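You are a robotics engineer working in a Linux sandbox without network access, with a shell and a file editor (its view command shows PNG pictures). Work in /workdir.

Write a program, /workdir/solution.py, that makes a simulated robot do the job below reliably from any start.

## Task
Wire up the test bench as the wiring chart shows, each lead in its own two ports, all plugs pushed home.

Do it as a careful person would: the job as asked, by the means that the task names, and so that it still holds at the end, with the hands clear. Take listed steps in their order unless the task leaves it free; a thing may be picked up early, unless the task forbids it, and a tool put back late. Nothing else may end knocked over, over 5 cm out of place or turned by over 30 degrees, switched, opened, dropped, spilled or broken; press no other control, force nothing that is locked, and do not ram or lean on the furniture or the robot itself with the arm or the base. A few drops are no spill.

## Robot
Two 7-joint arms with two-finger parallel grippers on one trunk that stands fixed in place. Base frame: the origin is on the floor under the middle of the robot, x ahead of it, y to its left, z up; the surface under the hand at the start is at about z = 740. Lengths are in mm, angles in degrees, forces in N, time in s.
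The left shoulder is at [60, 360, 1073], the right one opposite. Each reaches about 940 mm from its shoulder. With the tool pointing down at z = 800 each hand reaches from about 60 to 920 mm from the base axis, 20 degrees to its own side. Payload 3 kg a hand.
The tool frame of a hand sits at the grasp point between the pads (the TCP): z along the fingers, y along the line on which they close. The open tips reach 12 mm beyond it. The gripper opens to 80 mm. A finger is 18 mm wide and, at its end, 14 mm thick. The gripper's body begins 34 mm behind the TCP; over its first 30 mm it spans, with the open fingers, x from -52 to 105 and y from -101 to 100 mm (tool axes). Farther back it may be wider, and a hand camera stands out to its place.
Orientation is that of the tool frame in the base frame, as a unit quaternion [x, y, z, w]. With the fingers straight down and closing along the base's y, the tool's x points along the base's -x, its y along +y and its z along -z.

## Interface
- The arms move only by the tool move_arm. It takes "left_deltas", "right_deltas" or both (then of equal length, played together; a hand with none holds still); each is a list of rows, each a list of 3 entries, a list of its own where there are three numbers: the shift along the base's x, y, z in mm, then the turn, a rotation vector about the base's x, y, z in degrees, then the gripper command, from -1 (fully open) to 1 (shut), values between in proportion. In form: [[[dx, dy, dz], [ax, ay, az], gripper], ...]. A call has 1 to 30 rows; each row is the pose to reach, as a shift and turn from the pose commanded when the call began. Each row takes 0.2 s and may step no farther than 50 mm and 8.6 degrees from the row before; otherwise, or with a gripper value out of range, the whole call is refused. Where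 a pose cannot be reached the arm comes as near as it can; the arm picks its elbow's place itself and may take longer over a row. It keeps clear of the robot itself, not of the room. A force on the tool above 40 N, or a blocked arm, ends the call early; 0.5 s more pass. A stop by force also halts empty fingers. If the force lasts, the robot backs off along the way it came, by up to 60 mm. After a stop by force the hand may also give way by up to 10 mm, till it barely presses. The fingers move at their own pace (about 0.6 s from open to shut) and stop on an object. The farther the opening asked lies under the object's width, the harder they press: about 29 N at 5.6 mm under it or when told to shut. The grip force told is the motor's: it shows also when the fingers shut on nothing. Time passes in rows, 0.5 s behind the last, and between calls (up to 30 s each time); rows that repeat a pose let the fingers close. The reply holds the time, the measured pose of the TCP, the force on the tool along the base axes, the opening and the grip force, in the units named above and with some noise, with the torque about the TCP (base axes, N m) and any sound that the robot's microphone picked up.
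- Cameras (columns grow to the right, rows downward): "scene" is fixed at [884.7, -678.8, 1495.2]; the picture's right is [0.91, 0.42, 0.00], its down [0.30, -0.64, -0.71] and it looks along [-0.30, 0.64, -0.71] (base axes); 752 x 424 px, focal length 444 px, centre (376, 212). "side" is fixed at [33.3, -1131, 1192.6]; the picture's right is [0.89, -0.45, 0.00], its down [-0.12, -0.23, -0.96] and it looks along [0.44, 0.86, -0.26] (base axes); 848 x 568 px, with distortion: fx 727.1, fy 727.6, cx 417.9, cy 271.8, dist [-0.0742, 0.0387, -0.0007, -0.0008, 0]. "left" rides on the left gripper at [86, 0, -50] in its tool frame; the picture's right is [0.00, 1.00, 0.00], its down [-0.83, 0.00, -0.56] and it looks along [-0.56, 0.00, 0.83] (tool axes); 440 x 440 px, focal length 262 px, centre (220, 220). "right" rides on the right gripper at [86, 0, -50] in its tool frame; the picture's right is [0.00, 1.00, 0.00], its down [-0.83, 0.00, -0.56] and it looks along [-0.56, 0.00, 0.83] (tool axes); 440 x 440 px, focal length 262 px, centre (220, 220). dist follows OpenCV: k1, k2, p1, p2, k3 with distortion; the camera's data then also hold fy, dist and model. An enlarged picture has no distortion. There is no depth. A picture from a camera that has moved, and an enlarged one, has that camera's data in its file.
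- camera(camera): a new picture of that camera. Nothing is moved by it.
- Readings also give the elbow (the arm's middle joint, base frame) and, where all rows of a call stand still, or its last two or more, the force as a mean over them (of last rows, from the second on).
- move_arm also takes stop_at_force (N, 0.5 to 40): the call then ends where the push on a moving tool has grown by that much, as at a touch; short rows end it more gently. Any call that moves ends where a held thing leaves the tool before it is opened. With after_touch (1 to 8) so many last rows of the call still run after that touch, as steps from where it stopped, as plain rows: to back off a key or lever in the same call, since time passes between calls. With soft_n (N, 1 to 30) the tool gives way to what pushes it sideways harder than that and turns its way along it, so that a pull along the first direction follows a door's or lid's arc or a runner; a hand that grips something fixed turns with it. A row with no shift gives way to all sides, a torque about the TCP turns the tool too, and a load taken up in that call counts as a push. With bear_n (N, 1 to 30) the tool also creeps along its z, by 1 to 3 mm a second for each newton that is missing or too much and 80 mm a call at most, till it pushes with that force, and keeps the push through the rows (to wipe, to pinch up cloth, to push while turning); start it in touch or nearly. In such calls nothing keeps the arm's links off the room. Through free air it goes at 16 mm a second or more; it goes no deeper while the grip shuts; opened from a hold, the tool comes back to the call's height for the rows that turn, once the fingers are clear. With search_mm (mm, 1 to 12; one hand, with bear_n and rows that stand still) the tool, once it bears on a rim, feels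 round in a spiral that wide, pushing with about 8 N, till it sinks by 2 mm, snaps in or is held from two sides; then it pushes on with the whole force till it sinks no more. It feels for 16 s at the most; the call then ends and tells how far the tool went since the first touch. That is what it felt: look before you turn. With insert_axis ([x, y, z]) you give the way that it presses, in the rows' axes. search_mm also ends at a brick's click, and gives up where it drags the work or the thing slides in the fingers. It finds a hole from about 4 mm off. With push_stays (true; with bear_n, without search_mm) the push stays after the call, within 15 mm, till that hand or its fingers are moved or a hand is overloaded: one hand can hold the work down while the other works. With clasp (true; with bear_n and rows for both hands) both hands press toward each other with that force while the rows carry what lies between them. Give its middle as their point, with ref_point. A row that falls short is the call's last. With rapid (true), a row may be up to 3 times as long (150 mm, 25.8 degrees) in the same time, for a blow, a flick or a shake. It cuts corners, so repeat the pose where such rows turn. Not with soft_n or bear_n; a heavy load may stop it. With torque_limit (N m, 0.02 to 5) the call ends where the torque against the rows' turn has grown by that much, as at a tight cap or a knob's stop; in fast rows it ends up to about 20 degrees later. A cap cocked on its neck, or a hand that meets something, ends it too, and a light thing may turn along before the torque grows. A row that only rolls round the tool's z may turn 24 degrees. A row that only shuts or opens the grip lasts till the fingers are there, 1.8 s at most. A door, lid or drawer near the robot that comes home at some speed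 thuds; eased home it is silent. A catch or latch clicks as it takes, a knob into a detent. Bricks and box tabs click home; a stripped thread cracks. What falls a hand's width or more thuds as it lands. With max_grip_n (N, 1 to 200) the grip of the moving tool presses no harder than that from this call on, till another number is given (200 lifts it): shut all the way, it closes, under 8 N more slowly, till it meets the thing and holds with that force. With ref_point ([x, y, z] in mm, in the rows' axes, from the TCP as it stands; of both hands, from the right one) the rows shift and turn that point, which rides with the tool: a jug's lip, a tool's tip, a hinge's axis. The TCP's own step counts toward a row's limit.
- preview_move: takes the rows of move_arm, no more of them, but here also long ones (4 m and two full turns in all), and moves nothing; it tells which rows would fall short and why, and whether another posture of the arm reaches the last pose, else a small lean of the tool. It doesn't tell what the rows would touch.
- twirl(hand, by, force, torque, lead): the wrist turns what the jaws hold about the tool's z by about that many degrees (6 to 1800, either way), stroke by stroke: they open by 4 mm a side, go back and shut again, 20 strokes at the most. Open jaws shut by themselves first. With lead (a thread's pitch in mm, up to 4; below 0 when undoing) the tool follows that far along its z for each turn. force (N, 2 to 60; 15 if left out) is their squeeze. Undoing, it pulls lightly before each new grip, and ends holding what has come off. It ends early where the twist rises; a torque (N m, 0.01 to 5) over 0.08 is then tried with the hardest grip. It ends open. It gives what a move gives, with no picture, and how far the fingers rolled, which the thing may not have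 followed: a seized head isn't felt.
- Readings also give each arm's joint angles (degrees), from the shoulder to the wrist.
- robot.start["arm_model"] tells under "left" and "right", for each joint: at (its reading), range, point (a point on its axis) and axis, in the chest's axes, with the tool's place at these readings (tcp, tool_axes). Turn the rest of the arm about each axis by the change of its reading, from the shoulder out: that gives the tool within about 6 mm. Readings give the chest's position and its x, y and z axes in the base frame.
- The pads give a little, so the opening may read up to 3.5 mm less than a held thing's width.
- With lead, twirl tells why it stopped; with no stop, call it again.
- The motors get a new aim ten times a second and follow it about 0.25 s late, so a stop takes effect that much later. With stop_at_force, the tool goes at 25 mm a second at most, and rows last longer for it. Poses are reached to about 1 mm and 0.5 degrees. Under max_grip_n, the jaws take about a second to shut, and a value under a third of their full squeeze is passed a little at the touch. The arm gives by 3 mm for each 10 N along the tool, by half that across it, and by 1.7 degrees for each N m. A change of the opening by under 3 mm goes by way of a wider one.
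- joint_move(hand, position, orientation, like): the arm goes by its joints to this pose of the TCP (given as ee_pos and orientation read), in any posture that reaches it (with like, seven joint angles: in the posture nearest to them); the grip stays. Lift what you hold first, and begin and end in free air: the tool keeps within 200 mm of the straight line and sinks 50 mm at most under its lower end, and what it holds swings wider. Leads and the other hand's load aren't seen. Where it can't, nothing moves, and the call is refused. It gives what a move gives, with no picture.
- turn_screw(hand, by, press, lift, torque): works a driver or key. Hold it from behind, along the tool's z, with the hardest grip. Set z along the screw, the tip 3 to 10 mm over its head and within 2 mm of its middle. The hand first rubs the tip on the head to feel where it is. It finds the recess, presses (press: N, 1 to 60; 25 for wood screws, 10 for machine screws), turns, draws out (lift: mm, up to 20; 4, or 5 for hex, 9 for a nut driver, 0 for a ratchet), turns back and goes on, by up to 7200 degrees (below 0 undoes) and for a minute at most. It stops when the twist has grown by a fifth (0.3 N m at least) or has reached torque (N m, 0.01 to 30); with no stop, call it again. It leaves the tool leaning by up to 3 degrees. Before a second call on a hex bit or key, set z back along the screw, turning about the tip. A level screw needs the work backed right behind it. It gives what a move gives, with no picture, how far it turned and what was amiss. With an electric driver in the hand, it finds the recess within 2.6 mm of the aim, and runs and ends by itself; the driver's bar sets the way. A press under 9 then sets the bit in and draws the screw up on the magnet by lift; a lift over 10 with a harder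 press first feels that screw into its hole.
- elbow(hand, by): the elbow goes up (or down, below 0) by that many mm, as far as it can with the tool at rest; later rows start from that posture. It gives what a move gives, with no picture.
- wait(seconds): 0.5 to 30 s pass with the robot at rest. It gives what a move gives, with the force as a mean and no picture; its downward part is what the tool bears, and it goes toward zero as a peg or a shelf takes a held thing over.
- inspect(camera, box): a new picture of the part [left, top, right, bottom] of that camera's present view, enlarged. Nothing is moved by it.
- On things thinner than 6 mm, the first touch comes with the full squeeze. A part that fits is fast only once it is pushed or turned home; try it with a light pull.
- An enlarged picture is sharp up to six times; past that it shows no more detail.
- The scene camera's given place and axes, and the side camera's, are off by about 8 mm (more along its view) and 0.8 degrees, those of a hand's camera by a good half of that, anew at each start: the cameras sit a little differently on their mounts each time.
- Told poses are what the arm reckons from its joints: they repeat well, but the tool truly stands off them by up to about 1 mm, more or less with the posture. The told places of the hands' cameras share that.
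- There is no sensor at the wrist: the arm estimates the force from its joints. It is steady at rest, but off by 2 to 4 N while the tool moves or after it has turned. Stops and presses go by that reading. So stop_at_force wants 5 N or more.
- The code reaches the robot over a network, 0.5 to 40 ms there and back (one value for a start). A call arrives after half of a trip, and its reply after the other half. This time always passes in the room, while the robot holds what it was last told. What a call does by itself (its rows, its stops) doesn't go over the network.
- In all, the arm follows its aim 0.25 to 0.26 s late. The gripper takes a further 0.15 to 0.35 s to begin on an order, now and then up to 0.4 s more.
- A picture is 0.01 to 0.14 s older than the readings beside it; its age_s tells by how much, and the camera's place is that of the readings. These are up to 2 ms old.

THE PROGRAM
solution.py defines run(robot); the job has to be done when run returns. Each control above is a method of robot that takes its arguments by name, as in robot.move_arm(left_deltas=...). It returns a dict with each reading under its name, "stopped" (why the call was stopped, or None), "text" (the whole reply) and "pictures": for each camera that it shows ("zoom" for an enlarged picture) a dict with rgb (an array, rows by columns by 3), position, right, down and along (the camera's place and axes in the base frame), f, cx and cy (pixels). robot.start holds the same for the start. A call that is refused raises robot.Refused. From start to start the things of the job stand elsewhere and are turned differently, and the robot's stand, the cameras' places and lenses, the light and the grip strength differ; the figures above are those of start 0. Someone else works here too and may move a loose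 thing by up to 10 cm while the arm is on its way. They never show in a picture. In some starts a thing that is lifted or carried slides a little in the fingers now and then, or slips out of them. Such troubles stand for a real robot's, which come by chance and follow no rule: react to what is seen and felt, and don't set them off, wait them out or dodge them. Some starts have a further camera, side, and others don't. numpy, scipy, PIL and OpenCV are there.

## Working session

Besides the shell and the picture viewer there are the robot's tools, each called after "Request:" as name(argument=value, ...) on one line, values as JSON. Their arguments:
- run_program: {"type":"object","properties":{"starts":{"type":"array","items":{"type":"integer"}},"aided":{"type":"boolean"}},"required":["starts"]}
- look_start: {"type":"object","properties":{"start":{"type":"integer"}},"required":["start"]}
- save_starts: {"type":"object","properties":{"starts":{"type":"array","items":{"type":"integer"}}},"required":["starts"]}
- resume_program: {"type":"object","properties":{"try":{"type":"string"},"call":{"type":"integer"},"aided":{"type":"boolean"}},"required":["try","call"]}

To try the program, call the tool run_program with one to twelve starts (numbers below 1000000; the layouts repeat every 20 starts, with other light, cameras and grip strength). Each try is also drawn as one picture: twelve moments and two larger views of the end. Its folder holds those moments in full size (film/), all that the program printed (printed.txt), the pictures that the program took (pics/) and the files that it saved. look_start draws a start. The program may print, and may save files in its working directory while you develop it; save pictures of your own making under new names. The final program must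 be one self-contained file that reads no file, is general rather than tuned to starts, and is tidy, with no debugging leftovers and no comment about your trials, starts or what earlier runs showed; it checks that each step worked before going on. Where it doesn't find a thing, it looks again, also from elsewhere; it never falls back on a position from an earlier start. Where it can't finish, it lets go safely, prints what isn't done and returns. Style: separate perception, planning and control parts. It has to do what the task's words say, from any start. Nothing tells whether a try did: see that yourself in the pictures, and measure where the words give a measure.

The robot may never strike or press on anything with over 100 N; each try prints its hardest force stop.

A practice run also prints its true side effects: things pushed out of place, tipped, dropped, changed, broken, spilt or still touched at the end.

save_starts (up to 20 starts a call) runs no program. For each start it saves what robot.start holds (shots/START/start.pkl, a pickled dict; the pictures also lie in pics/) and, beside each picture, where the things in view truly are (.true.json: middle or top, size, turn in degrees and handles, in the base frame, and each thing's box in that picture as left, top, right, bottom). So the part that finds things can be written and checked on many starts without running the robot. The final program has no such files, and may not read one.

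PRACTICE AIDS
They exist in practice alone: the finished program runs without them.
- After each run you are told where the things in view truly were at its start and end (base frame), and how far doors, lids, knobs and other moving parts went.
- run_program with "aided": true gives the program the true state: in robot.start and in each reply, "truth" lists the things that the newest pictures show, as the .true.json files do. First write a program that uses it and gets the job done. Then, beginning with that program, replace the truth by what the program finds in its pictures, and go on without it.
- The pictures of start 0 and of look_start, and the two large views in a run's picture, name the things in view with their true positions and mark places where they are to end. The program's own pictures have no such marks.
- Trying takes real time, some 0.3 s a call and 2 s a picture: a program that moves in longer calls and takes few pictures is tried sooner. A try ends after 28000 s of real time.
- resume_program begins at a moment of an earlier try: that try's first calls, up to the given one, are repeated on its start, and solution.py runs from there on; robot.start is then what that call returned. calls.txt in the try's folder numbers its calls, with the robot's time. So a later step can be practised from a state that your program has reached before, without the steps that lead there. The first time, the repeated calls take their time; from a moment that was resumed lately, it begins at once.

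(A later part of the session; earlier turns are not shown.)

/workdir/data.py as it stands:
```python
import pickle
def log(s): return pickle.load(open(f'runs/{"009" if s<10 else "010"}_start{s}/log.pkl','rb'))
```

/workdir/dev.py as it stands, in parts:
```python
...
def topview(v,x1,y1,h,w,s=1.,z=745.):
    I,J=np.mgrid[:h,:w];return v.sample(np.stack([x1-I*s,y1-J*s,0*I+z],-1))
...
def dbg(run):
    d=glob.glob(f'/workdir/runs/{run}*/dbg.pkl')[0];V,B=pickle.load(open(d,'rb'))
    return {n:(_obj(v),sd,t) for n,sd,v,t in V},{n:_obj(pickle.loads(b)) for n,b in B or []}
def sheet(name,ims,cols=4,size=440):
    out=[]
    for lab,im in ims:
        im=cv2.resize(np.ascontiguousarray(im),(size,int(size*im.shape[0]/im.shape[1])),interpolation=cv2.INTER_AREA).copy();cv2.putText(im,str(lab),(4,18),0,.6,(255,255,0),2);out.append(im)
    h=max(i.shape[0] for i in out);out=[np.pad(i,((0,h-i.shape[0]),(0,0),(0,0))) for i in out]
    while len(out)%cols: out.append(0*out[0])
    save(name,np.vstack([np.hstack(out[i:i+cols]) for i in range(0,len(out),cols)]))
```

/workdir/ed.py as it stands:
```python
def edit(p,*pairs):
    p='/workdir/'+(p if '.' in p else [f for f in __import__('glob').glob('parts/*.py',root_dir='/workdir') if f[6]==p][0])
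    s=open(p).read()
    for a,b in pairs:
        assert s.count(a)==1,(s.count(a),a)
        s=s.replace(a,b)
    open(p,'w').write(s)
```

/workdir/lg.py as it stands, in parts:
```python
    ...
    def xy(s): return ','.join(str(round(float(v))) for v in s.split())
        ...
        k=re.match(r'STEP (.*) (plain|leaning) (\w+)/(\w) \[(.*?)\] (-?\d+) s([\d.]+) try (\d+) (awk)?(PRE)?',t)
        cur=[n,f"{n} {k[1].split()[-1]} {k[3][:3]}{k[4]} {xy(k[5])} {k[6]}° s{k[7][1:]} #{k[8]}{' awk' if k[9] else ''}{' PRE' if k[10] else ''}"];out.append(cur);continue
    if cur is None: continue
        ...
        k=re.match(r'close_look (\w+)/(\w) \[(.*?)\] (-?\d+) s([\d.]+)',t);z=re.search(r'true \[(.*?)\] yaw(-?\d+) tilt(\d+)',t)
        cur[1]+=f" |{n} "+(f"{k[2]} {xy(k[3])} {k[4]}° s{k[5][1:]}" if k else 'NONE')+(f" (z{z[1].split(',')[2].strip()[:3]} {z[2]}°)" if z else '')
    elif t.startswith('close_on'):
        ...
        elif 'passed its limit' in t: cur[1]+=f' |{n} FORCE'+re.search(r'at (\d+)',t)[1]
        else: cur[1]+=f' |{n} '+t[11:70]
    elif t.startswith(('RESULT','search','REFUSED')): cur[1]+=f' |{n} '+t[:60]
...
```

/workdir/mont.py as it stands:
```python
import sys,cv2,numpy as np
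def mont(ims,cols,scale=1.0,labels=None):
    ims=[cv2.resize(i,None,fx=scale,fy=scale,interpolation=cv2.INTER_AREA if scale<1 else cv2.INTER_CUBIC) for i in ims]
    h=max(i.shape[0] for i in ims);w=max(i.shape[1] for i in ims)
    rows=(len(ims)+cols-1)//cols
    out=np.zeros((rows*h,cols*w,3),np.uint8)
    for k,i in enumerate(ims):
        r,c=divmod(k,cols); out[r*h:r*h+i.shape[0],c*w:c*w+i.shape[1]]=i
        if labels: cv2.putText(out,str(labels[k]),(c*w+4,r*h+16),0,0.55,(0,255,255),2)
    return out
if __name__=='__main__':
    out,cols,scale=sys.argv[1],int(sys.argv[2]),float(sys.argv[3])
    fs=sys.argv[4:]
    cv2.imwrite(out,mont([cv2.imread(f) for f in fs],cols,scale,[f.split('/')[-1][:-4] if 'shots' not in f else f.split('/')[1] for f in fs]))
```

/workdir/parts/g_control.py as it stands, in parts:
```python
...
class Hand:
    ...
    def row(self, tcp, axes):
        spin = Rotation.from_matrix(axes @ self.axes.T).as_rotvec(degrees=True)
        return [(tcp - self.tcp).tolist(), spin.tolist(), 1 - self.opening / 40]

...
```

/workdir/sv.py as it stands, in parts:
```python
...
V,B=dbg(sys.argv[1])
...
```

```bash
cd /workdir && for r in 33 37; do echo "== $r"; python3 lg.py 015_start$r; done
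```

```text
== 33
41 HI yela 573,112 -11° s.83 #0 PRE |43 a 573,111 -9° s.86 (z745 -10°) |OK p20 l13 f1.0 w9.6 |laid 539,21
54 HI yela 564,61 -9° s.81 #1 |56 a 564,60 -11° s.87 (z746 -9°) |OK p10 l14.5 f2.1 w9.6 |IN
69 COM blua 515,160 6° s.84 #0 PRE |71 a 514,160 6° s.86 (z746 7°) |OK p0 l13 f0.8 w9.6 |laid 547,170
82:LO 
97 - blaa 467,327 11° s.80 #0 PRE |99 a 467,326 11° s.86 (z745 9°) |OK p0 l28 f1.5 w9.6 |laid 532,355
110 IN- blaa 472,281 11° s.79 #0 PRE |112 a 472,281 13° s.92 (z746 11°) |OK p0 l13 f5.4 w9.4 |laid 497,251
123 - blaa 547,357 0° s.83 #1 |127 a 547,357 2° s.83 (z746 1°) |OK l40 l18.5 f1.2 w9.6 |IN
140 IN- blaa 500,251 -17° s.74 #1 PRE |144 a 499,250 -17° s.84 (z746 -15°) |OK p0 l13 f3.8 w9.4 |laid 517,290
155:IN+ 
170 2 grea 452,-242 36° s.51 #0 PRE |173 a 450,-244 34° s.85 |OK p0 l13 f1.2 w15.1 |laid 467,-134
184:1 199:C 
214 3 oraa 522,-356 32° s.73 #0 PRE |216 a 524,-356 32° s.92 |OK p0 l13 f1.6 w14.8 |laid 547,-386
227:B 
242 2 grea 467,-135 43° s.65 #1 |244 a 468,-133 43° s.85 |OK p0 l13.5 f1.5 w15.1 |IN
257:A 
272 3 oraa 548,-385 8° s.73 #1 |274 a 548,-387 4° s.88 |OK p0 l13.5 f1.0 w15.1 |IN
287 IN- blaa 523,289 -15° s.79 #2 |292 a 523,288 -15° s.84 (z746 -15°) |OK l40 l18.5 f1.4 w9.4 |IN
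305:+ 320:V 
338 COM blua 552,166 15° s.80 #1 |342 a 551,167 17° s.84 (z746 16°) |OK p20 l6 f1.1 w9.6 |laid 527,105
353 COM blua 525,112 -4° s.85 #2 |355 a 525,111 -4° s.87 (z748 -3°) |OK p0 l28 f1.3 w9.6 |laid 462,31
366 COM blua 475,43 22° s.80 #3 |368 a 475,43 24° s.81 (z746 26°) |OK p0 l13 f4.2 w9.6 |laid 427,33
379 COM blua 433,46 -2° s.84 #4 |381 a 433,45 -2° s.88 (z746 0°) |OK p0 l13 f4.5 w9.4 |laid 437,115
392 COM blua 436,119 2° s.82 #5 |394 a 436,117 0° s.83 (z746 3°) |OK p0 l13 f4.5 w9.4 |laid 467,88
405 COM blua 455,97 17° s.78 #6 |407 a 454,96 19° s.84 (z746 19°) |OK p0 l13 f4.5 w9.4 |laid 497,76
418 COM blua 468,85 34° s.78 #7 |420 a 468,85 36° s.84 (z746 37°) |OK p0 l6 f4.7 w9.4 |laid 474,165
431 COM blua 457,173 8° s.72 #8 |433 a 457,172 9° s.82 (z746 10°) |OK p0 l13 f3.7 w9.6 |laid 477,132
444 COM blua 456,142 19° s.79 #9 |446 a 456,142 19° s.84 (z746 20°) |OK p0 l13 f3.8 w9.4 |laid 406,182
457 COM blua 407,185 6° s.76 #10 |459 a 407,184 6° s.86 (z746 7°) |OK p0 l13 f4.8 w9.6 |laid 407,84
470 COM blua 409,88 6° s.74 #11 |474 a 409,88 6° s.79 (z749 3°) |OK l45 l19.0 f0.6 w9.9 |483 went[4.7, -1.2, -9] |486 went[5.2, -0.3, -8] |FAIL [-23.4 0.2 -5.7] w9.9 |laid 485,59
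497 COM blua 508,59 7° s.80 #12 |499 a 507,59 7° s.83 (z749 11°) |OK l45 l19.0 f1.4 w9.6 |508 went[1.7, -1.0, -10] |511 went[1.8, -0.7, -10] |FAIL [-24.2 0.5 -1.7] w9.6 |laid 496,88
522 COM blua 485,83 43° s.83 #13 |526 a 485,83 47° s.87 (z748 43°) |OK p0 l6 f0.8 w9.9 |laid 543,122 |m539 |m541 |m543 |m546 |547 RESULT timeout

== 37
41 LO blua 543,143 32° s.88 #0 PRE |43 a 544,143 32° s.92 (z745 31°) |OK p0 l13 f1.6 w9.6 |laid 597,142
54:IN+ 
69 LO blua 596,143 13° s.90 #1 |71 a 597,143 13° s.93 (z745 13°) |OK p0 l13.5 f1.3 w9.9 |IN
84 B grec 583,-306 -19° s.74 #0 PRE |87 c 584,-307 -21° s.85 |OK p0 l13 f4.3 w11.4 |laid 466,-366
98 2 grea 594,-257 -17° s.74 #0 PRE |100 a 595,-256 -17° s.90 |OK p0 l13 f3.3 w15.1 |laid 518,-176
111 B grec 474,-368 -45° s.78 #1 PRE |113 c 474,-369 -47° s.87 |OK p0 l13 f1.5 w11.4 |laid 457,-409
124 2 grea 518,-180 26° s.64 #1 PRE |126 a 518,-178 26° s.86 |OK p0 l13 f1.4 w15.3 |laid 599,-228
137 2 grea 596,-228 4° s.70 #2 |139 a 597,-228 2° s.88 |OK p0 l13.5 f0.6 w15.3 |IN
152:3 167:C 182:IN- 200:+ 215:- 230:A 248:1 
263 B grec 464,-406 -84° s.65 #2 |265 c 464,-406 -84° s.82 |OK p0 l13.5 f1.5 w11.4 |IN
278 COM blua 572,98 36° s.67 #0 PRE |281 a 572,98 36° s.79 (z746 37°) |OK cable@537,71 f0.0 w2.3 |laid 553,176
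292 HI yela 650,109 -49° s.82 #0 |294 a 650,109 -49° s.82 (z745 -51°) |298 stopped in row 6 (left hand): the force on the tool changed |OK cable@582,183 f4.3 w2.6 |laid 487,27
308 V yela 650,109 -49° s.82 #0 PRE |310 a 650,109 -49° s.82 (z746 16°) |OK cable@598,41 f0.2 w2.3 |laid 484,74
323 HI yela 648,54 15° s.93 #2 |325 a 648,54 15° s.93 (z795 24°) |327 stopped in row 6 (left hand): the force on the tool changed |no p0 l28 f8.9 w0.0
334 V yela 645,80 -4° s.85 #1 PRE |336 a 645,80 -4° s.91 (z745 176°) |OK p20 l13 f0.4 w9.9 |laid 470,119
347 COM blua 586,146 83° s.76 #1 PRE |349 a 586,146 84° s.83 (z746 84°) |OK cable@558,103 f-0.1 w2.6 |353 HEARD: POP |laid 541,309 |m362 |m364 tester LO:None |m369 |m371
371 LO blua 574,206 -84° s.80 #3 |374 a 576,204 -84° s.84 (z749 -80°) |378 FORCE40 |OK cable@547,298 f-0.1 w2.9 |383 stopped in row 6 (left hand): the force on the tool changed |laid 498,47
388 V yela 440,120 118° s.87 #2 PRE |390 a 440,121 116° s.90 (z746 -63°) |OK p0 l21 f2.2 w9.9 |laid 487,3
401 LO blua 594,135 47° s.87 #4 |403 a 595,135 47° s.91 (z747 -134°) |unreachable
406 HI yela 482,224 92° s.78 #3 |408 a 482,224 94° s.85 (z746 -85°) |unreachable
411 LO blua 594,135 45° s.87 #5 awk |413 a 595,135 47° s.91 (z747 -134°) |OK p0 l13 f0.9 w10.1 |laid 597,175
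424 HI yela 470,234 99° s.76 #4 awk |426 a 470,233 99° s.85 (z746 -79°) |427 short  joint 1, 7 at its end (1 is at  |no p0 l28 f1.0 w10.1
432 HI yela 470,232 97° s.77 #5 awk |434 a 470,233 99° s.86 (z746 -79°) |436 FORCE40 |OK cable@478,186 f0.3 w2.6 |laid 526,57
446 LO blua 597,176 32° s.88 #6 |448 a 598,176 32° s.92 (z746 -149°) |OK p20 l16.0 f1.4 w9.9 |IN
461 COM blua 614,127 60° s.78 #2 |463 a 614,128 60° s.83 (z746 -120°) |OK cable@490,106 f0.3 w2.3 |469 HEARD: POP |laid 486,265 |m478 |m480 tester LO:None |m485 |m487
487 HI yela 494,232 68° s.76 #6 |490 a 494,230 66° s.81 (z746 -113°) |OK p0 l13.5 f1.3 w9.9 |498 went[3.6, 0.6, 1] |501 went[3.3, -0.4, 0] |502 RESULT timeout
```

```bash
cd /workdir && cat sv.py; cat > t33.py <<'EOF'
# overview before each given step, as a top map (row frame aligned), with the hand's real picture
exec(open('/workdir/dev.py').read())
ims=[]
for a in sys.argv[1:]:
    r,ns=a.split(':');V,B=dbg(r)
    for n in map(int,ns.split(',')):
        k=max(k for k in V if k<=n);v=V[k][0];b=B[min(B)]
        ims.append((f'{r[9:]}:{k}',topview(v,b.row.origin[0]+50,v.eye[1]+190,340,380).copy()))
sheet('a',ims,4,380)
EOF
python3 t33.py 015_start33:305,338,353,366,392,470,497,522 015_start37:54,84,278,292,308,323,347,371
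```

```text
exec(open('/workdir/dev.py').read())
V,B=dbg(sys.argv[1])
if len(sys.argv)==2: print(list(V));sys.exit()
ns=[min(V,key=lambda k:abs(k-int(a))) for a in sys.argv[2:]]
sheet('sv',[(n,V[n][0].rgb) for n in ns],4 if len(ns)>6 else 3,400 if len(ns)>6 else 500)
```

View /workdir/v/a.png

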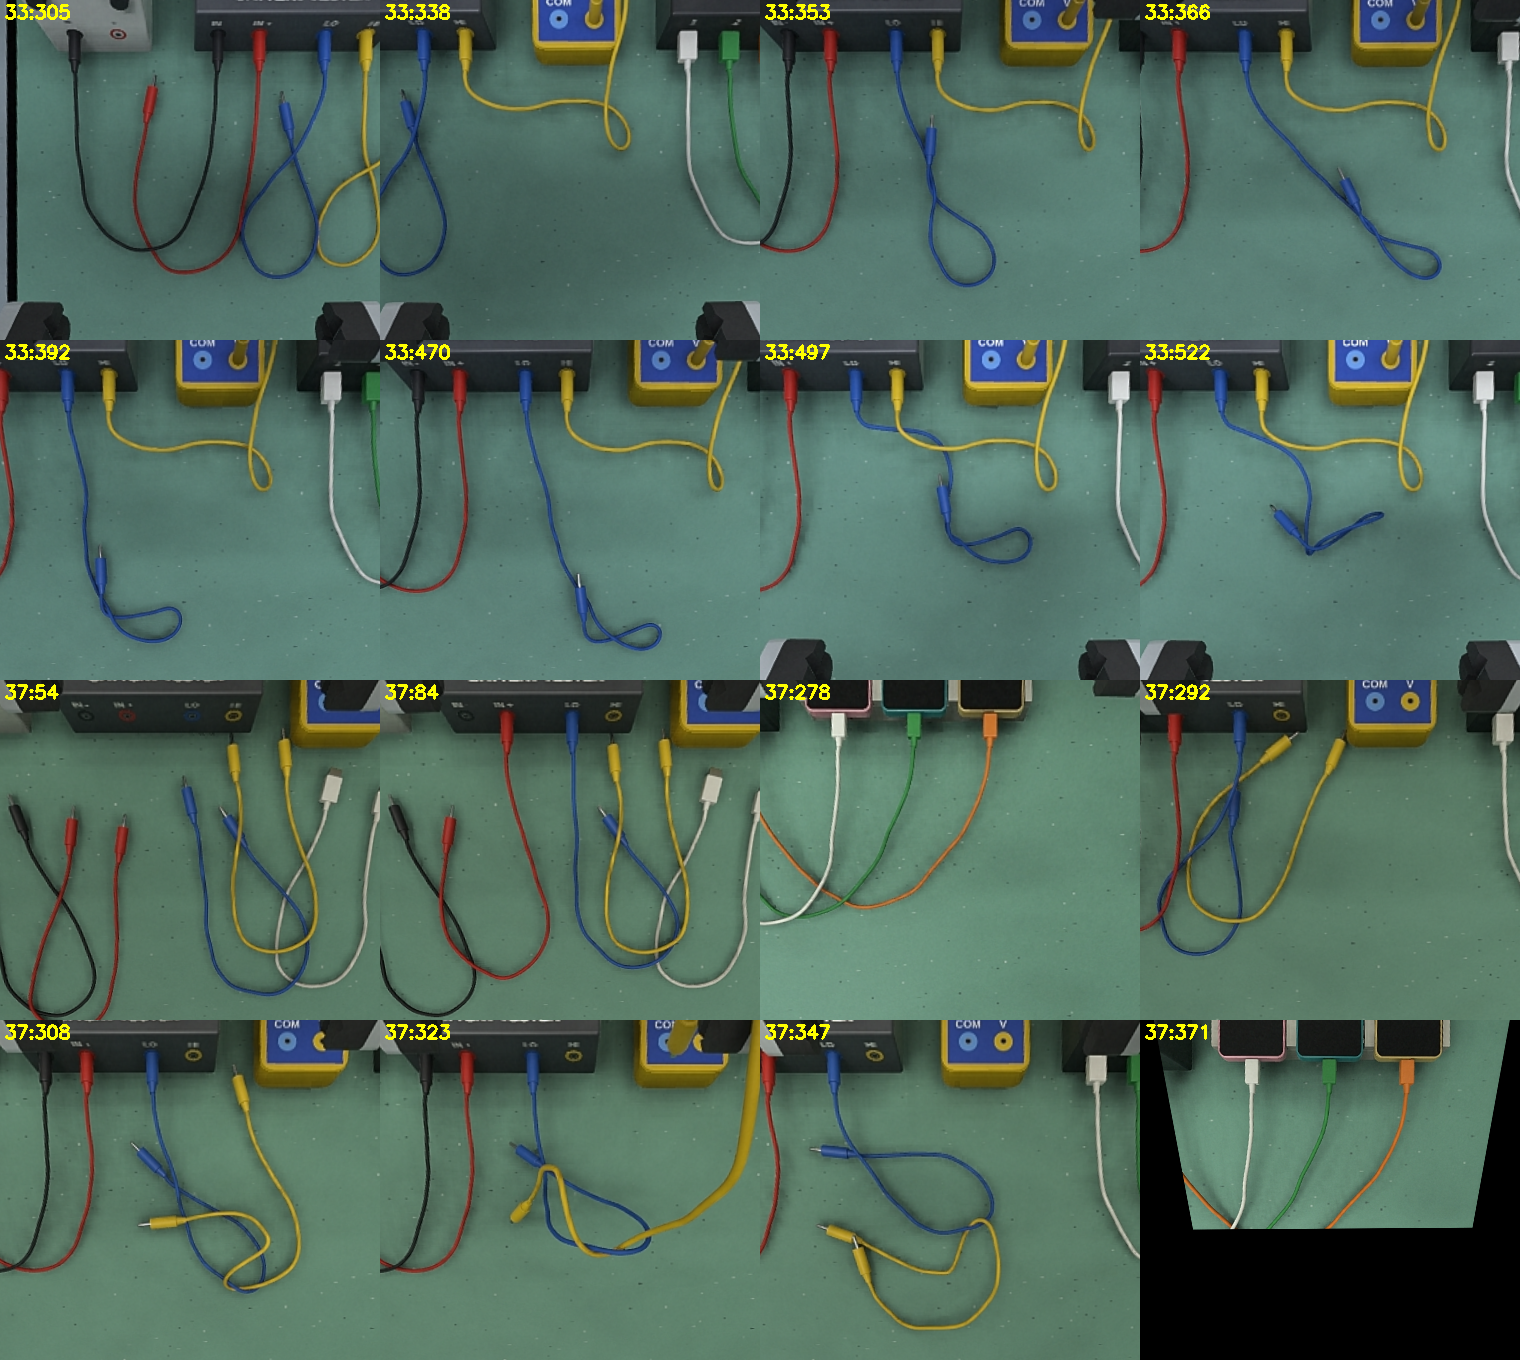

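```bash
cd /workdir && python3 - <<'EOF'
import sys; sys.path.insert(0,'/workdir')
from ed import edit
edit('lg.py',("if re.fullmatch(r'[^|]*#0 \\|","if re.fullmatch(r'[^|]*#\\d+ \\|"),
("""f" |{n} "+(f"{k[2]} {xy(k[3])} {k[4]}° s{k[5][1:]}" if k else 'NONE')+(f" (z{z[1].split(',')[2].strip()[:3]} {z[2]}°)" if z else '')""",
 """f" |"+(f"{k[4]}° s{k[5][1:]}" if k else 'NONE')+(f" z{z[1].split(',')[2].strip()[:3]}" if z and z[1].split(',')[2].strip()[:3]>'747' else '')"""),
("{xy(k[5])} {k[6]}° s{k[7][1:]} #","{xy(k[5])} #"),
("else: cur[1]+=f' |{n} '+t[11:70]","elif 'force on the tool changed' in t: cur[1]+=' |touch'\n        else: cur[1]+=f' |{n} '+t[11:70]"))
EOF
for r in 43 45 48 49 21 27 34 36 38 39; do echo "== $r"; python3 lg.py 015_start$r; done
```

```text
== 43
41:- 
58 IN- blaa 622,448 #0 PRE |19° s.88 |OK p0 l13 f1.2 w9.5 |laid 646,377
73:+ 90:IN- 105:IN+ 122:LO 137:HI 152:1 168:B 183:C 
198 2 grea 559,-124 #0 PRE |30° s.86 |OK p0 l13 f0.5 w15.1 |laid 619,-112
211 3 oraa 689,-141 #0 PRE |13° s.85 |OK p0 l13 f1.2 w15.1 |laid 649,-282
224:A 239:2 254:3 
269 V yela 620,73 #0 PRE |-32° s.90 |OK p0 l13 f1.3 w9.5 |laid 567,111
283 COM blua 696,178 #0 |-41° s.88 |OK cable@567,203 f0.4 w2.5 |laid 532,210
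298:COM 
318 V yela 578,100 #1 |-52° s.82 |OK l45 l19.0 f0.8 w9.8 |IN |m340 |m342 |m344 |m347 |m349 |349 RESULT filled 14 attempts 19 real1046

== 45
41 - blaa 564,293 #0 |21° s.79 |OK l40 l18.5 f1.6 w10.0 |53 went[5.3, -1.0, 1] |IN
61:+ 
76 IN- blaa 660,307 #0 PRE |15° s.85 |OK cable@589,285 f0.7 w2.0 |laid 574,224
93 IN- blaa 622,283 #1 PRE |60° s.80 z752 |OK p0 l28 f1.0 w9.6 |laid 634,231
106:IN+ 121:LO 
136 COM blua 624,45 #0 PRE |-13° s.93 |OK p0 l13 f1.1 w9.8 |laid 578,25
149:HI 
164 A whic 673,-170 #0 PRE |0° s.90 |OK p0 l21 f0.9 w11.2 |laid 538,-140
178:2 193:B 208:3 223:C 238:IN- 256:A 274:1 
289 V yela 622,-82 #0 PRE |-21° s.85 |OK p0 l13 f1.8 w9.6 |laid 568,-32
303 COM blua 582,22 #1 |305 REFUSED joint_move it found no way there; nothing moved |-21° s.87 |unreachable
312 COM blua 582,22 #2 awk |-21° s.88 |OK p0 l13 f0.5 w9.6 |laid 637,-7
327:COM 
347 V yela 575,-36 #1 |-45° s.90 |OK l45 l19.0 f0.4 w10.0 |IN |m369 |m371 |372 short |m373 |m376 |m378 |378 RESULT filled 14 attempts 21 real1082

== 48
41:IN+ 
56 HI yela 574,131 #0 PRE |39° s.87 |OK p0 l13 f3.8 w9.4 |laid 478,52
69:LO 84:HI 
99 V yela 527,81 #0 PRE |-56° s.89 |OK p0 l13 f0.9 w9.7 |laid 519,161
112:1 
128 2 grea 655,-185 #0 PRE |5° s.69 |OK p0 l28 f0.7 w15.1 |laid 584,-204
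141:A 156:2 171:3 
186 B grec 658,-237 #0 |2° s.57 |no p10 l14.5 f5.9 w15.1
196 B grec 658,-237 #1 awk |2° s.57 |OK cable@634,-217 f0.5 w1.4 |laid 576,-96
209:B 224:C 239:IN- 
257 + reda 596,366 #0 PRE |-11° s.89 |OK p0 l13 f1.2 w9.4 |laid 589,405
272:- 289:+ 
304 COM blua 644,147 #0 PRE |17° s.86 |no cable@611,144 f1.3 w4.7
316 COM blua 644,147 #1 PRE |17° s.86 |OK cable@575,138 f-0.3 w1.8 |laid 530,289
331 V yela 520,165 #1 |-88° s.87 |OK p0 l13 f1.5 w9.4 |laid 569,143
344:V 
364 COM blua 624,225 #2 |9° s.86 |OK cable@583,216 f0.2 w2.9 |372 HEARD: POP |laid 536,263 |m381 |m383 tester LO:None |m387 |m390 |m392
392:LO 
408 COM blua 575,273 #3 |54° s.86 |OK l45 l19.0 f0.7 w9.7 |IN |m432 |m434 |m436 |m439 |m441 |441 RESULT filled 14 attempts 26 real1244

== 49
41:- 58:+ 73:IN- 88:IN+ 105:LO 120:HI 
135 C orac 446,-467 #0 PRE |-34° s.89 |OK p0 l13 f0.7 w11.5 |laid 495,-477
149:C 164:1 179:2 194:A 209:B 224:3 239:COM 
260 V yela 493,-112 #0 |-45° s.89 |OK l45 l19.0 f1.0 w10.0 |IN |m282 |m284 |m286 |m289 |m291 |291 RESULT filled 14 attempts 15 real883

== 21
41:IN+ 56:LO 71:HI 86:- 103:+ 118:IN- 
133 1 whia 612,-214 #0 PRE |4° s.87 |OK p0 l13 f4.5 w14.7 |laid 597,-153
149:2 164:A 
179 B grec 718,-306 #0 |-21° s.85 |OK p20 l16.0 f0.8 w11.2 |187 stopped in row 12 (right hand): the held thing left the too
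192:3 207:C 
222 B grec 719,-382 #1 |-24° s.85 |OK cable@597,-337 f0.4 w2.1 |laid 566,-320
237 B grec 677,-381 #2 PRE |-41° s.86 |touch |no p0 l6 f7.2 w0.0
248:B 263:1 
278 V yela 705,-156 #0 PRE |280 short |-24° s.89 |282 short |284 short |no p0 l13 f1.0 w15.0 |286 short
287 V yela 702,-157 #1 PRE |288 short |-26° s.89 |OK cable@672,-141 f-0.2 w2.1 |laid 571,-26 |299 short
300:COM 
320 V yela 662,-81 #2 |-60° s.90 |OK cable@630,-29 f0.2 w1.4 |laid 536,-81 |336 short
337 V yela 599,-92 #3 |-28° s.89 |OK l45 l19.0 f1.2 w9.8 |IN |m361 |362 short |m363 |364 short |m365 |m368 |m370 |370 RESULT filled 14 attempts 21 real1053

== 27
41:- 58:+ 
73 IN- blaa 713,319 #0 |26° s.86 |OK cable@658,314 f-0.1 w2.3 |laid 596,298
90 IN- blaa 713,319 #1 |NONE
94:IN- 111:IN+ 128:LO 143:2 159:3 
174 C orac 708,-389 #0 |15° s.70 |no p0 l13.5 f6.4 w14.8
184 C orac 708,-389 #1 awk |15° s.70 |no p0 l28 f0.6 w0.0
194 C orac 708,-389 #2 awk |15° s.70 |OK cable@683,-362 f0.3 w2.3 |laid 630,-256
207:C 222:B 
237 V yela 601,4 #0 PRE |-17° s.88 |OK p0 l21 f1.3 w9.9 |laid 549,123
251:A 267:1 282:HI 298:COM 
318 V yela 607,40 #1 |-36° s.86 |OK cable@575,63 f0.3 w2.3 |laid 528,100
333 V yela 576,90 #2 |-19° s.85 |OK l45 l19.0 f1.7 w9.9 |IN |m357 |m359 |m361 |m364 |m366 |366 RESULT filled 14 attempts 21 real1036

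== 34
41:- 
58 IN- blaa 496,251 #0 PRE |2° s.87 |OK cable@442,249 f-0.2 w2.2 |laid 383,311
73:LO 
88 IN+ reda 591,232 #0 |30° s.92 |OK cable@528,185 f0.5 w2.2 |laid 467,203
103:IN+ 
118 COM blua 507,47 #0 PRE |15° s.93 |OK p0 l6 f1.2 w9.6 |laid 474,8
131:HI 146:IN- 163:+ 
178 B grec 493,-339 #0 PRE |-6° s.85 |OK p0 l21 f0.3 w11.5 |laid 537,-390
194:1 209:3 
224 A whic 544,-194 #0 PRE |-36° s.85 |OK p0 l13 f1.0 w11.2 |laid 485,-152
237:2 252:C 267:A 
282 B grec 470,-416 #1 |NONE
286 B grec 517,-451 #2 |-30° s.87 |OK cable@419,-362 f0.7 w2.6 |laid 418,-362
301 B grec 508,-458 #3 |-45° s.87 |OK p20 l6 f2.8 w11.2 |laid 545,-356
314:B 
329 COM blua 486,-8 #1 PRE |-36° s.89 |OK p0 l28 f0.7 w9.3 |laid 432,32
343 V yela 545,-43 #0 |345 REFUSED joint_move it found no way there; nothing moved |-17° s.89 |OK l45 l19.0 f1.2 w9.6 |IN
365 COM blua 507,-49 #2 |-60° s.93 |OK cable@455,22 f-0.2 w2.2 |laid 391,61
382 COM blua 480,54 #3 |-2° s.92 |OK l45 l19.0 f0.8 w9.6 |IN |m406 |m408 |m410 |m413 |m415 phone C:4.0 |OK p0 l13.5 f0.9 w11.2 |m425 |m427 |m430 |m432 |m434 |434 RESULT filled 14 attempts 25 real1153

== 36
41:- 58:+ 
73 IN- blaa 665,201 #0 |-49° s.79 |OK cable@563,258 f0.0 w2.8 |83 HEARD: POP |laid 539,147 |m92 supply +:None
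94:IN+ 109:LO 124:HI 
139 IN- blaa 633,180 #1 |-10° s.83 |OK p20 l6 f0.3 w10.0 |laid 647,143
152 + reda 674,178 #2 |24° s.85 |OK l40 l18.5 f1.4 w10.0 |164 went[3.4, -1.0, -0] |167 went[4.5, 0.1, 1] |FAIL [-21.5 -3.6 2.7] w9.6 |laid 627,200
176:IN- 191:+ 206:1 
224 2 grea 556,-316 #0 PRE |-26° s.87 |OK p0 l13 f0.5 w15.2 |laid 617,-296
237:2 252:A 267:B 282:3 297:C 
312 COM blua 606,-34 #0 PRE |-4° s.90 |OK p0 l13 f0.5 w9.6 |laid 568,-43
326:V 
346 COM blua 576,-55 #1 |-34° s.88 |OK l45 l19.0 f0.7 w9.6 |IN |m368 |m370 |371 short |m372 |m375 |m377 |377 RESULT filled 14 attempts 21 real1127

== 38
41 + reda 536,166 #0 PRE |26° s.90 |OK p0 l13 f0.9 w9.9 |laid 546,237
54:IN- 71:+ 
86 - blaa 483,327 #0 |43° s.85 |OK l40 l18.5 f2.4 w9.4 |IN |100 short the arm would meet the robot's b
101:IN+ 118:LO 
133 COM blua 517,24 #0 PRE |-28° s.93 |OK p0 l13 f1.2 w9.7 |laid 467,93
146:HI 161:C 177:B 192:2 
207 3 oraa 600,-314 #0 |-28° s.79 |OK cable@570,-317 f1.1 w2.5 |laid 522,-291
220:3 235:A 250:1 
265 COM blua 472,87 #1 PRE |6° s.88 |OK p0 l13 f0.9 w9.9 |laid 457,-1
279:V 
299 COM blua 512,-57 #2 |-54° s.89 |OK cable@472,-10 f0.5 w2.5 |laid 366,-20
316 COM blua 425,-33 #3 |-28° s.93 |OK l45 l19.0 f0.7 w9.9 |IN |m340 |m342 |m344 |m347 |m349 phone B:2.5 |349 RESULT filled 14 attempts 19 real995

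== 39
41:IN+ 
56 HI yela 463,59 #0 PRE |15° s.91 |OK p0 l13 f4.8 w9.6 |laid 547,27
69:LO 84:HI 
99 + reda 533,303 #0 PRE |-8° s.87 |OK p0 l13 f1.4 w9.6 |laid 487,353
112 IN- blaa 575,388 #0 |36° s.80 |OK l45 l19.0 f0.8 w9.6 |IN |128 short the arm would meet the robot's b
129:- 
144 + reda 500,361 #1 |41° s.87 |OK cable@478,342 f0.1 w2.1 |laid 517,350
159 + reda 549,351 #2 |161 REFUSED joint_move it found no way there; nothing moved |9° s.86 |OK l40 l18.5 f1.5 w9.6 |IN
178 2 grea 440,-166 #0 PRE |4° s.85 |OK p0 l13 f0.7 w15.3 |laid 507,-197
194:1 209:2 
224 B grec 449,-222 #0 PRE |-54° s.83 |OK p0 l13 f1.0 w11.4 |laid 525,-164
237:B 
252 A whic 579,-129 #0 |-21° s.85 |OK cable@551,-118 f-0.1 w2.6 |laid 517,-158
265:A 280:3 295:C 310:COM 
331 V yela 488,3 #0 |-39° s.84 |OK l45 l19.0 f0.9 w9.6 |IN |m353 |m355 |m357 |m360 |m362 |362 RESULT filled 14 attempts 20 real1009
```

```bash
cd /workdir && python3 t33.py 015_start48:304,316,331,344,364,392 015_start36:73,94,139,152 015_start43:269,283,298 015_start45:76,93,106
```

```text
(no output)
```

View /workdir/v/a.png

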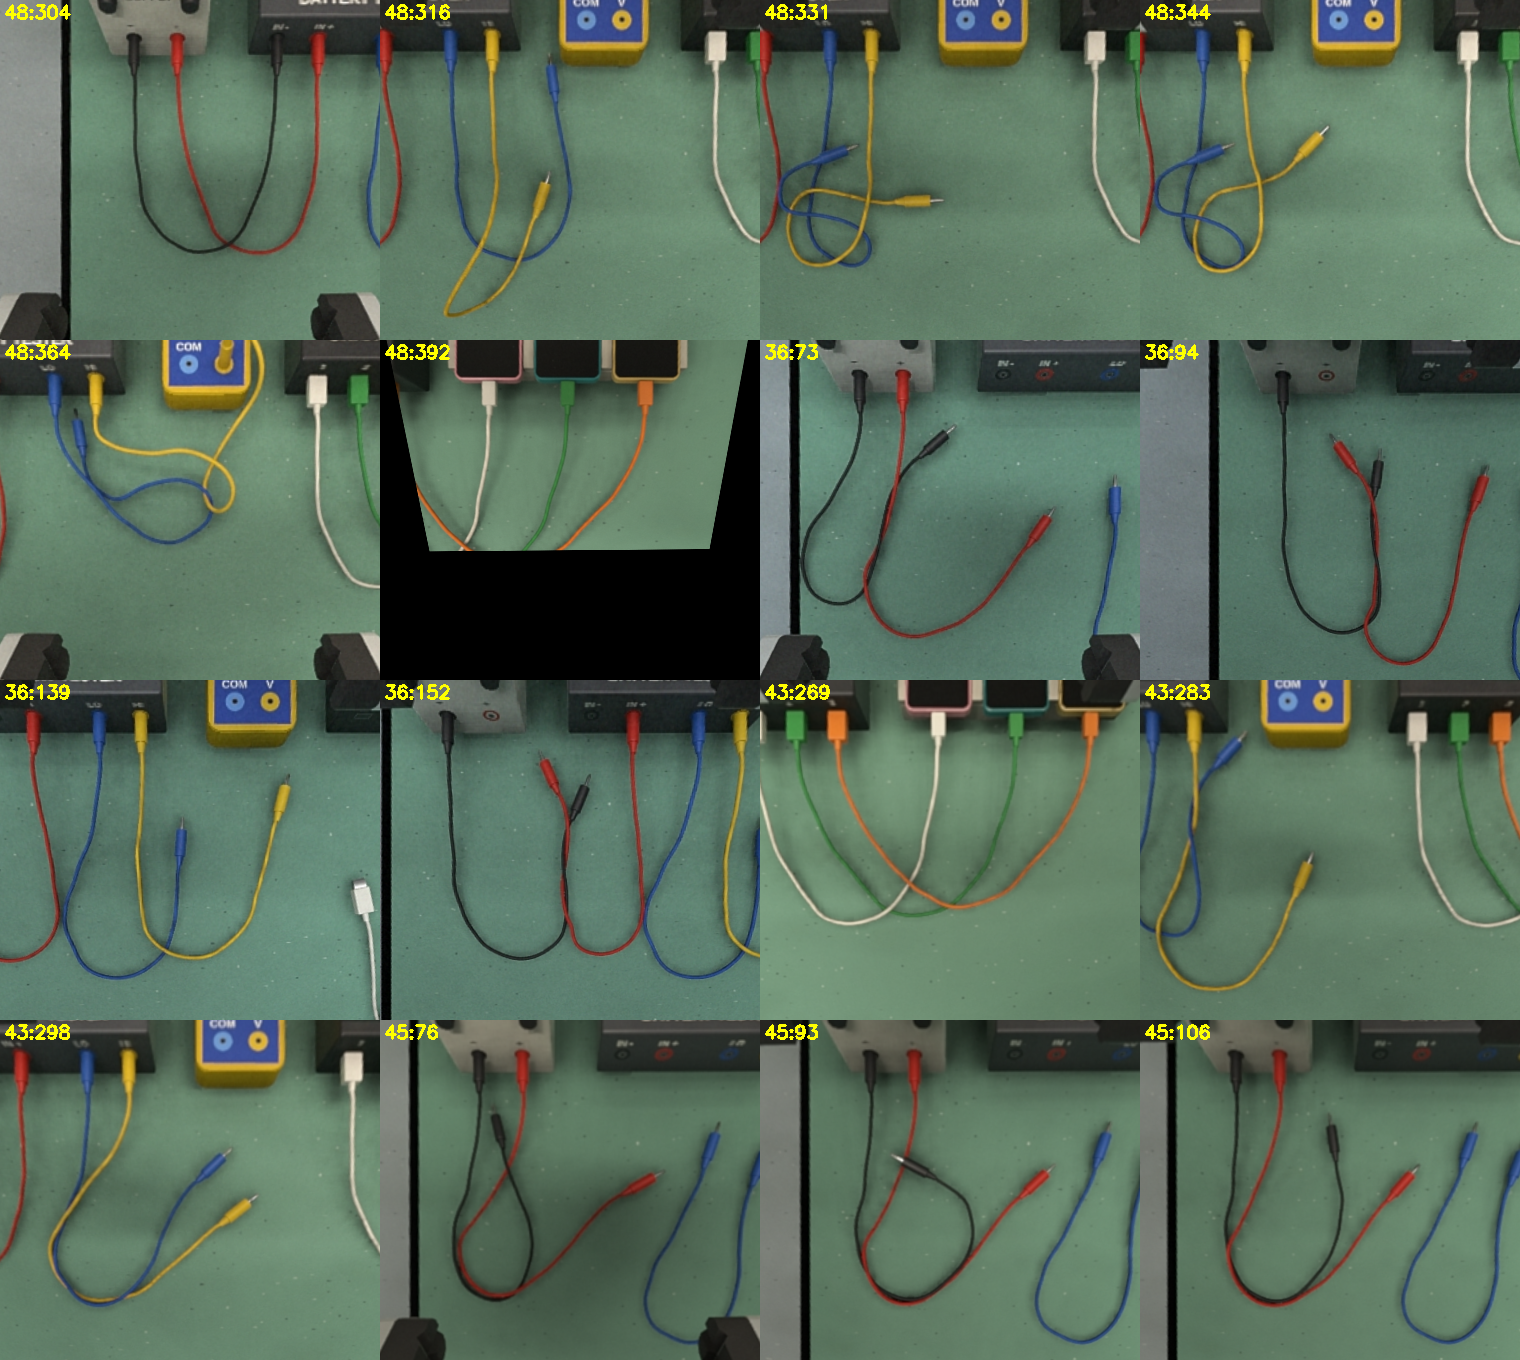

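```bash
cd /workdir && grep -h "preview_move\|left the too" runs/015_start45/log.txt runs/015_start37/log.txt runs/015_start21/log.txt | cut -c1-420; grep -h "unroll" runs/015_start*/log.txt | cut -d' ' -f4- | head -8; sed -n '/\[42[5-9] /p;/\[43[0-8] /p' runs/015_start37/log.txt | cut -c1-260; sed -n '/\[37[6-9] /p;/\[38[0-4] /p' runs/015_start37/log.txt | cut -c1-260; ls runs/015_start37/ runs/015_start37/film; python3 sv.py 015_start37 310 323 325 334 374 388
```

```text
[310 t521]   ~ preview_move left hand would fall short: row 8, 9, 10, 11 (row 8: joint 6, 7 at its end (1 is at the shoulder); short by 2.0 mm and 60.0 degrees; another posture o
[404 t686]   ~ preview_move left hand would fall short: row 2, 3, 4 (row 2: joint 1, 7 at its end (1 is at the shoulder); short by 68.0 mm and 2.0 degrees; another posture of the
[409 t691]   ~ preview_move left hand would fall short: row 3, 4 (row 3: joint 1, 7 at its end (1 is at the shoulder); short by 68.0 mm and 1.0 degrees; another posture of the ar
[187 t312]   ~ move_arm stopped in row 12 (right hand): the held thing left the tool; 
[39.2, 38.1, -2.6, 96.1, -73.6, 25.1, -79.0]
[41.8, 41.4, -2.5, 90.7, -68.6, 28.2, -82.5]
[-2.4, 24.7, 30.9, 121.3, -105.6, 28.2, -62.4]
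[1.7, 26.8, 30.6, 118.3, -101.6, 30.8, -64.7]
[-16.2, 32.3, 62.1, 128.9, -105.8, 50.7, -59.1]
[-11.9, 33.0, 52.9, 130.8, -113.1, 47.9, -52.1]
[-12.4, 33.7, 53.7, 130.8, -113.3, 49.1, -52.4]
[-93.9, -28.2, 135.8, 122.6, -69.1, 15.0, -64.3]
[426 t716] close_look yellow/a [470.5 233. ] 99 s0.85 true [470.0, 236.0, 746.0] yaw-79 tilt90
[427 t720]   ~ move_arm left hand out of reach, approached as far as the arm can: row 15 (row 15: joint 1, 7 at its end (1 is at the shoulder); short by 9.0 mm and 0.0 degree
[430 t722] close_on False banana plain tilt0 lead28 floor1.0 gap6 skew-15 at [472.9 218.2] shut10.1
[432 t726] STEP tester HI plain yellow/a [470.4 232.4] 97 s0.77 try 5 awk loose 4 / 4 real1241 cpu71
[434 t729] close_look yellow/a [470.4 233.4] 99 s0.86 true [470.0, 236.0, 746.0] yaw-79 tilt90
[436 t735]   ~ move_arm stopped in row 7 (left hand): the force on the tool passed its limit at 40 N (the readings are from after the stop); the commanded pose is now the mea
[438 t737] close_on True cable plain tilt0 lead9.0 floor0.3 gap7 skew180 at [478.  186.5] shut2.6
[378 t643]   ~ move_arm stopped in row 7 (left hand): the force on the tool passed its limit at 40 N (the readings are from after the stop); the commanded pose is now the mea
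[380 t645] close_on True cable plain tilt0 lead9.0 floor-0.1 gap7 skew0 at [546.7 297.8] shut2.9
[383 t654]   ~ move_arm stopped in row 6 (left hand): the force on the tool changed by as much as was asked; the commanded pose now lies on the row's line, as far along as th
runs/015_start37/:
calls.txt
dbg.pkl
film
film.png
log.txt
pics
printed.txt
solution.py

runs/015_start37/film:
00_0s.png
01_46s.png
02_72s.png
03_110s.png
04_161s.png
05_202s.png
06_282s.png
07_355s.png
08_490s.png
09_675s.png
10_752s.png
11_871s.png
```

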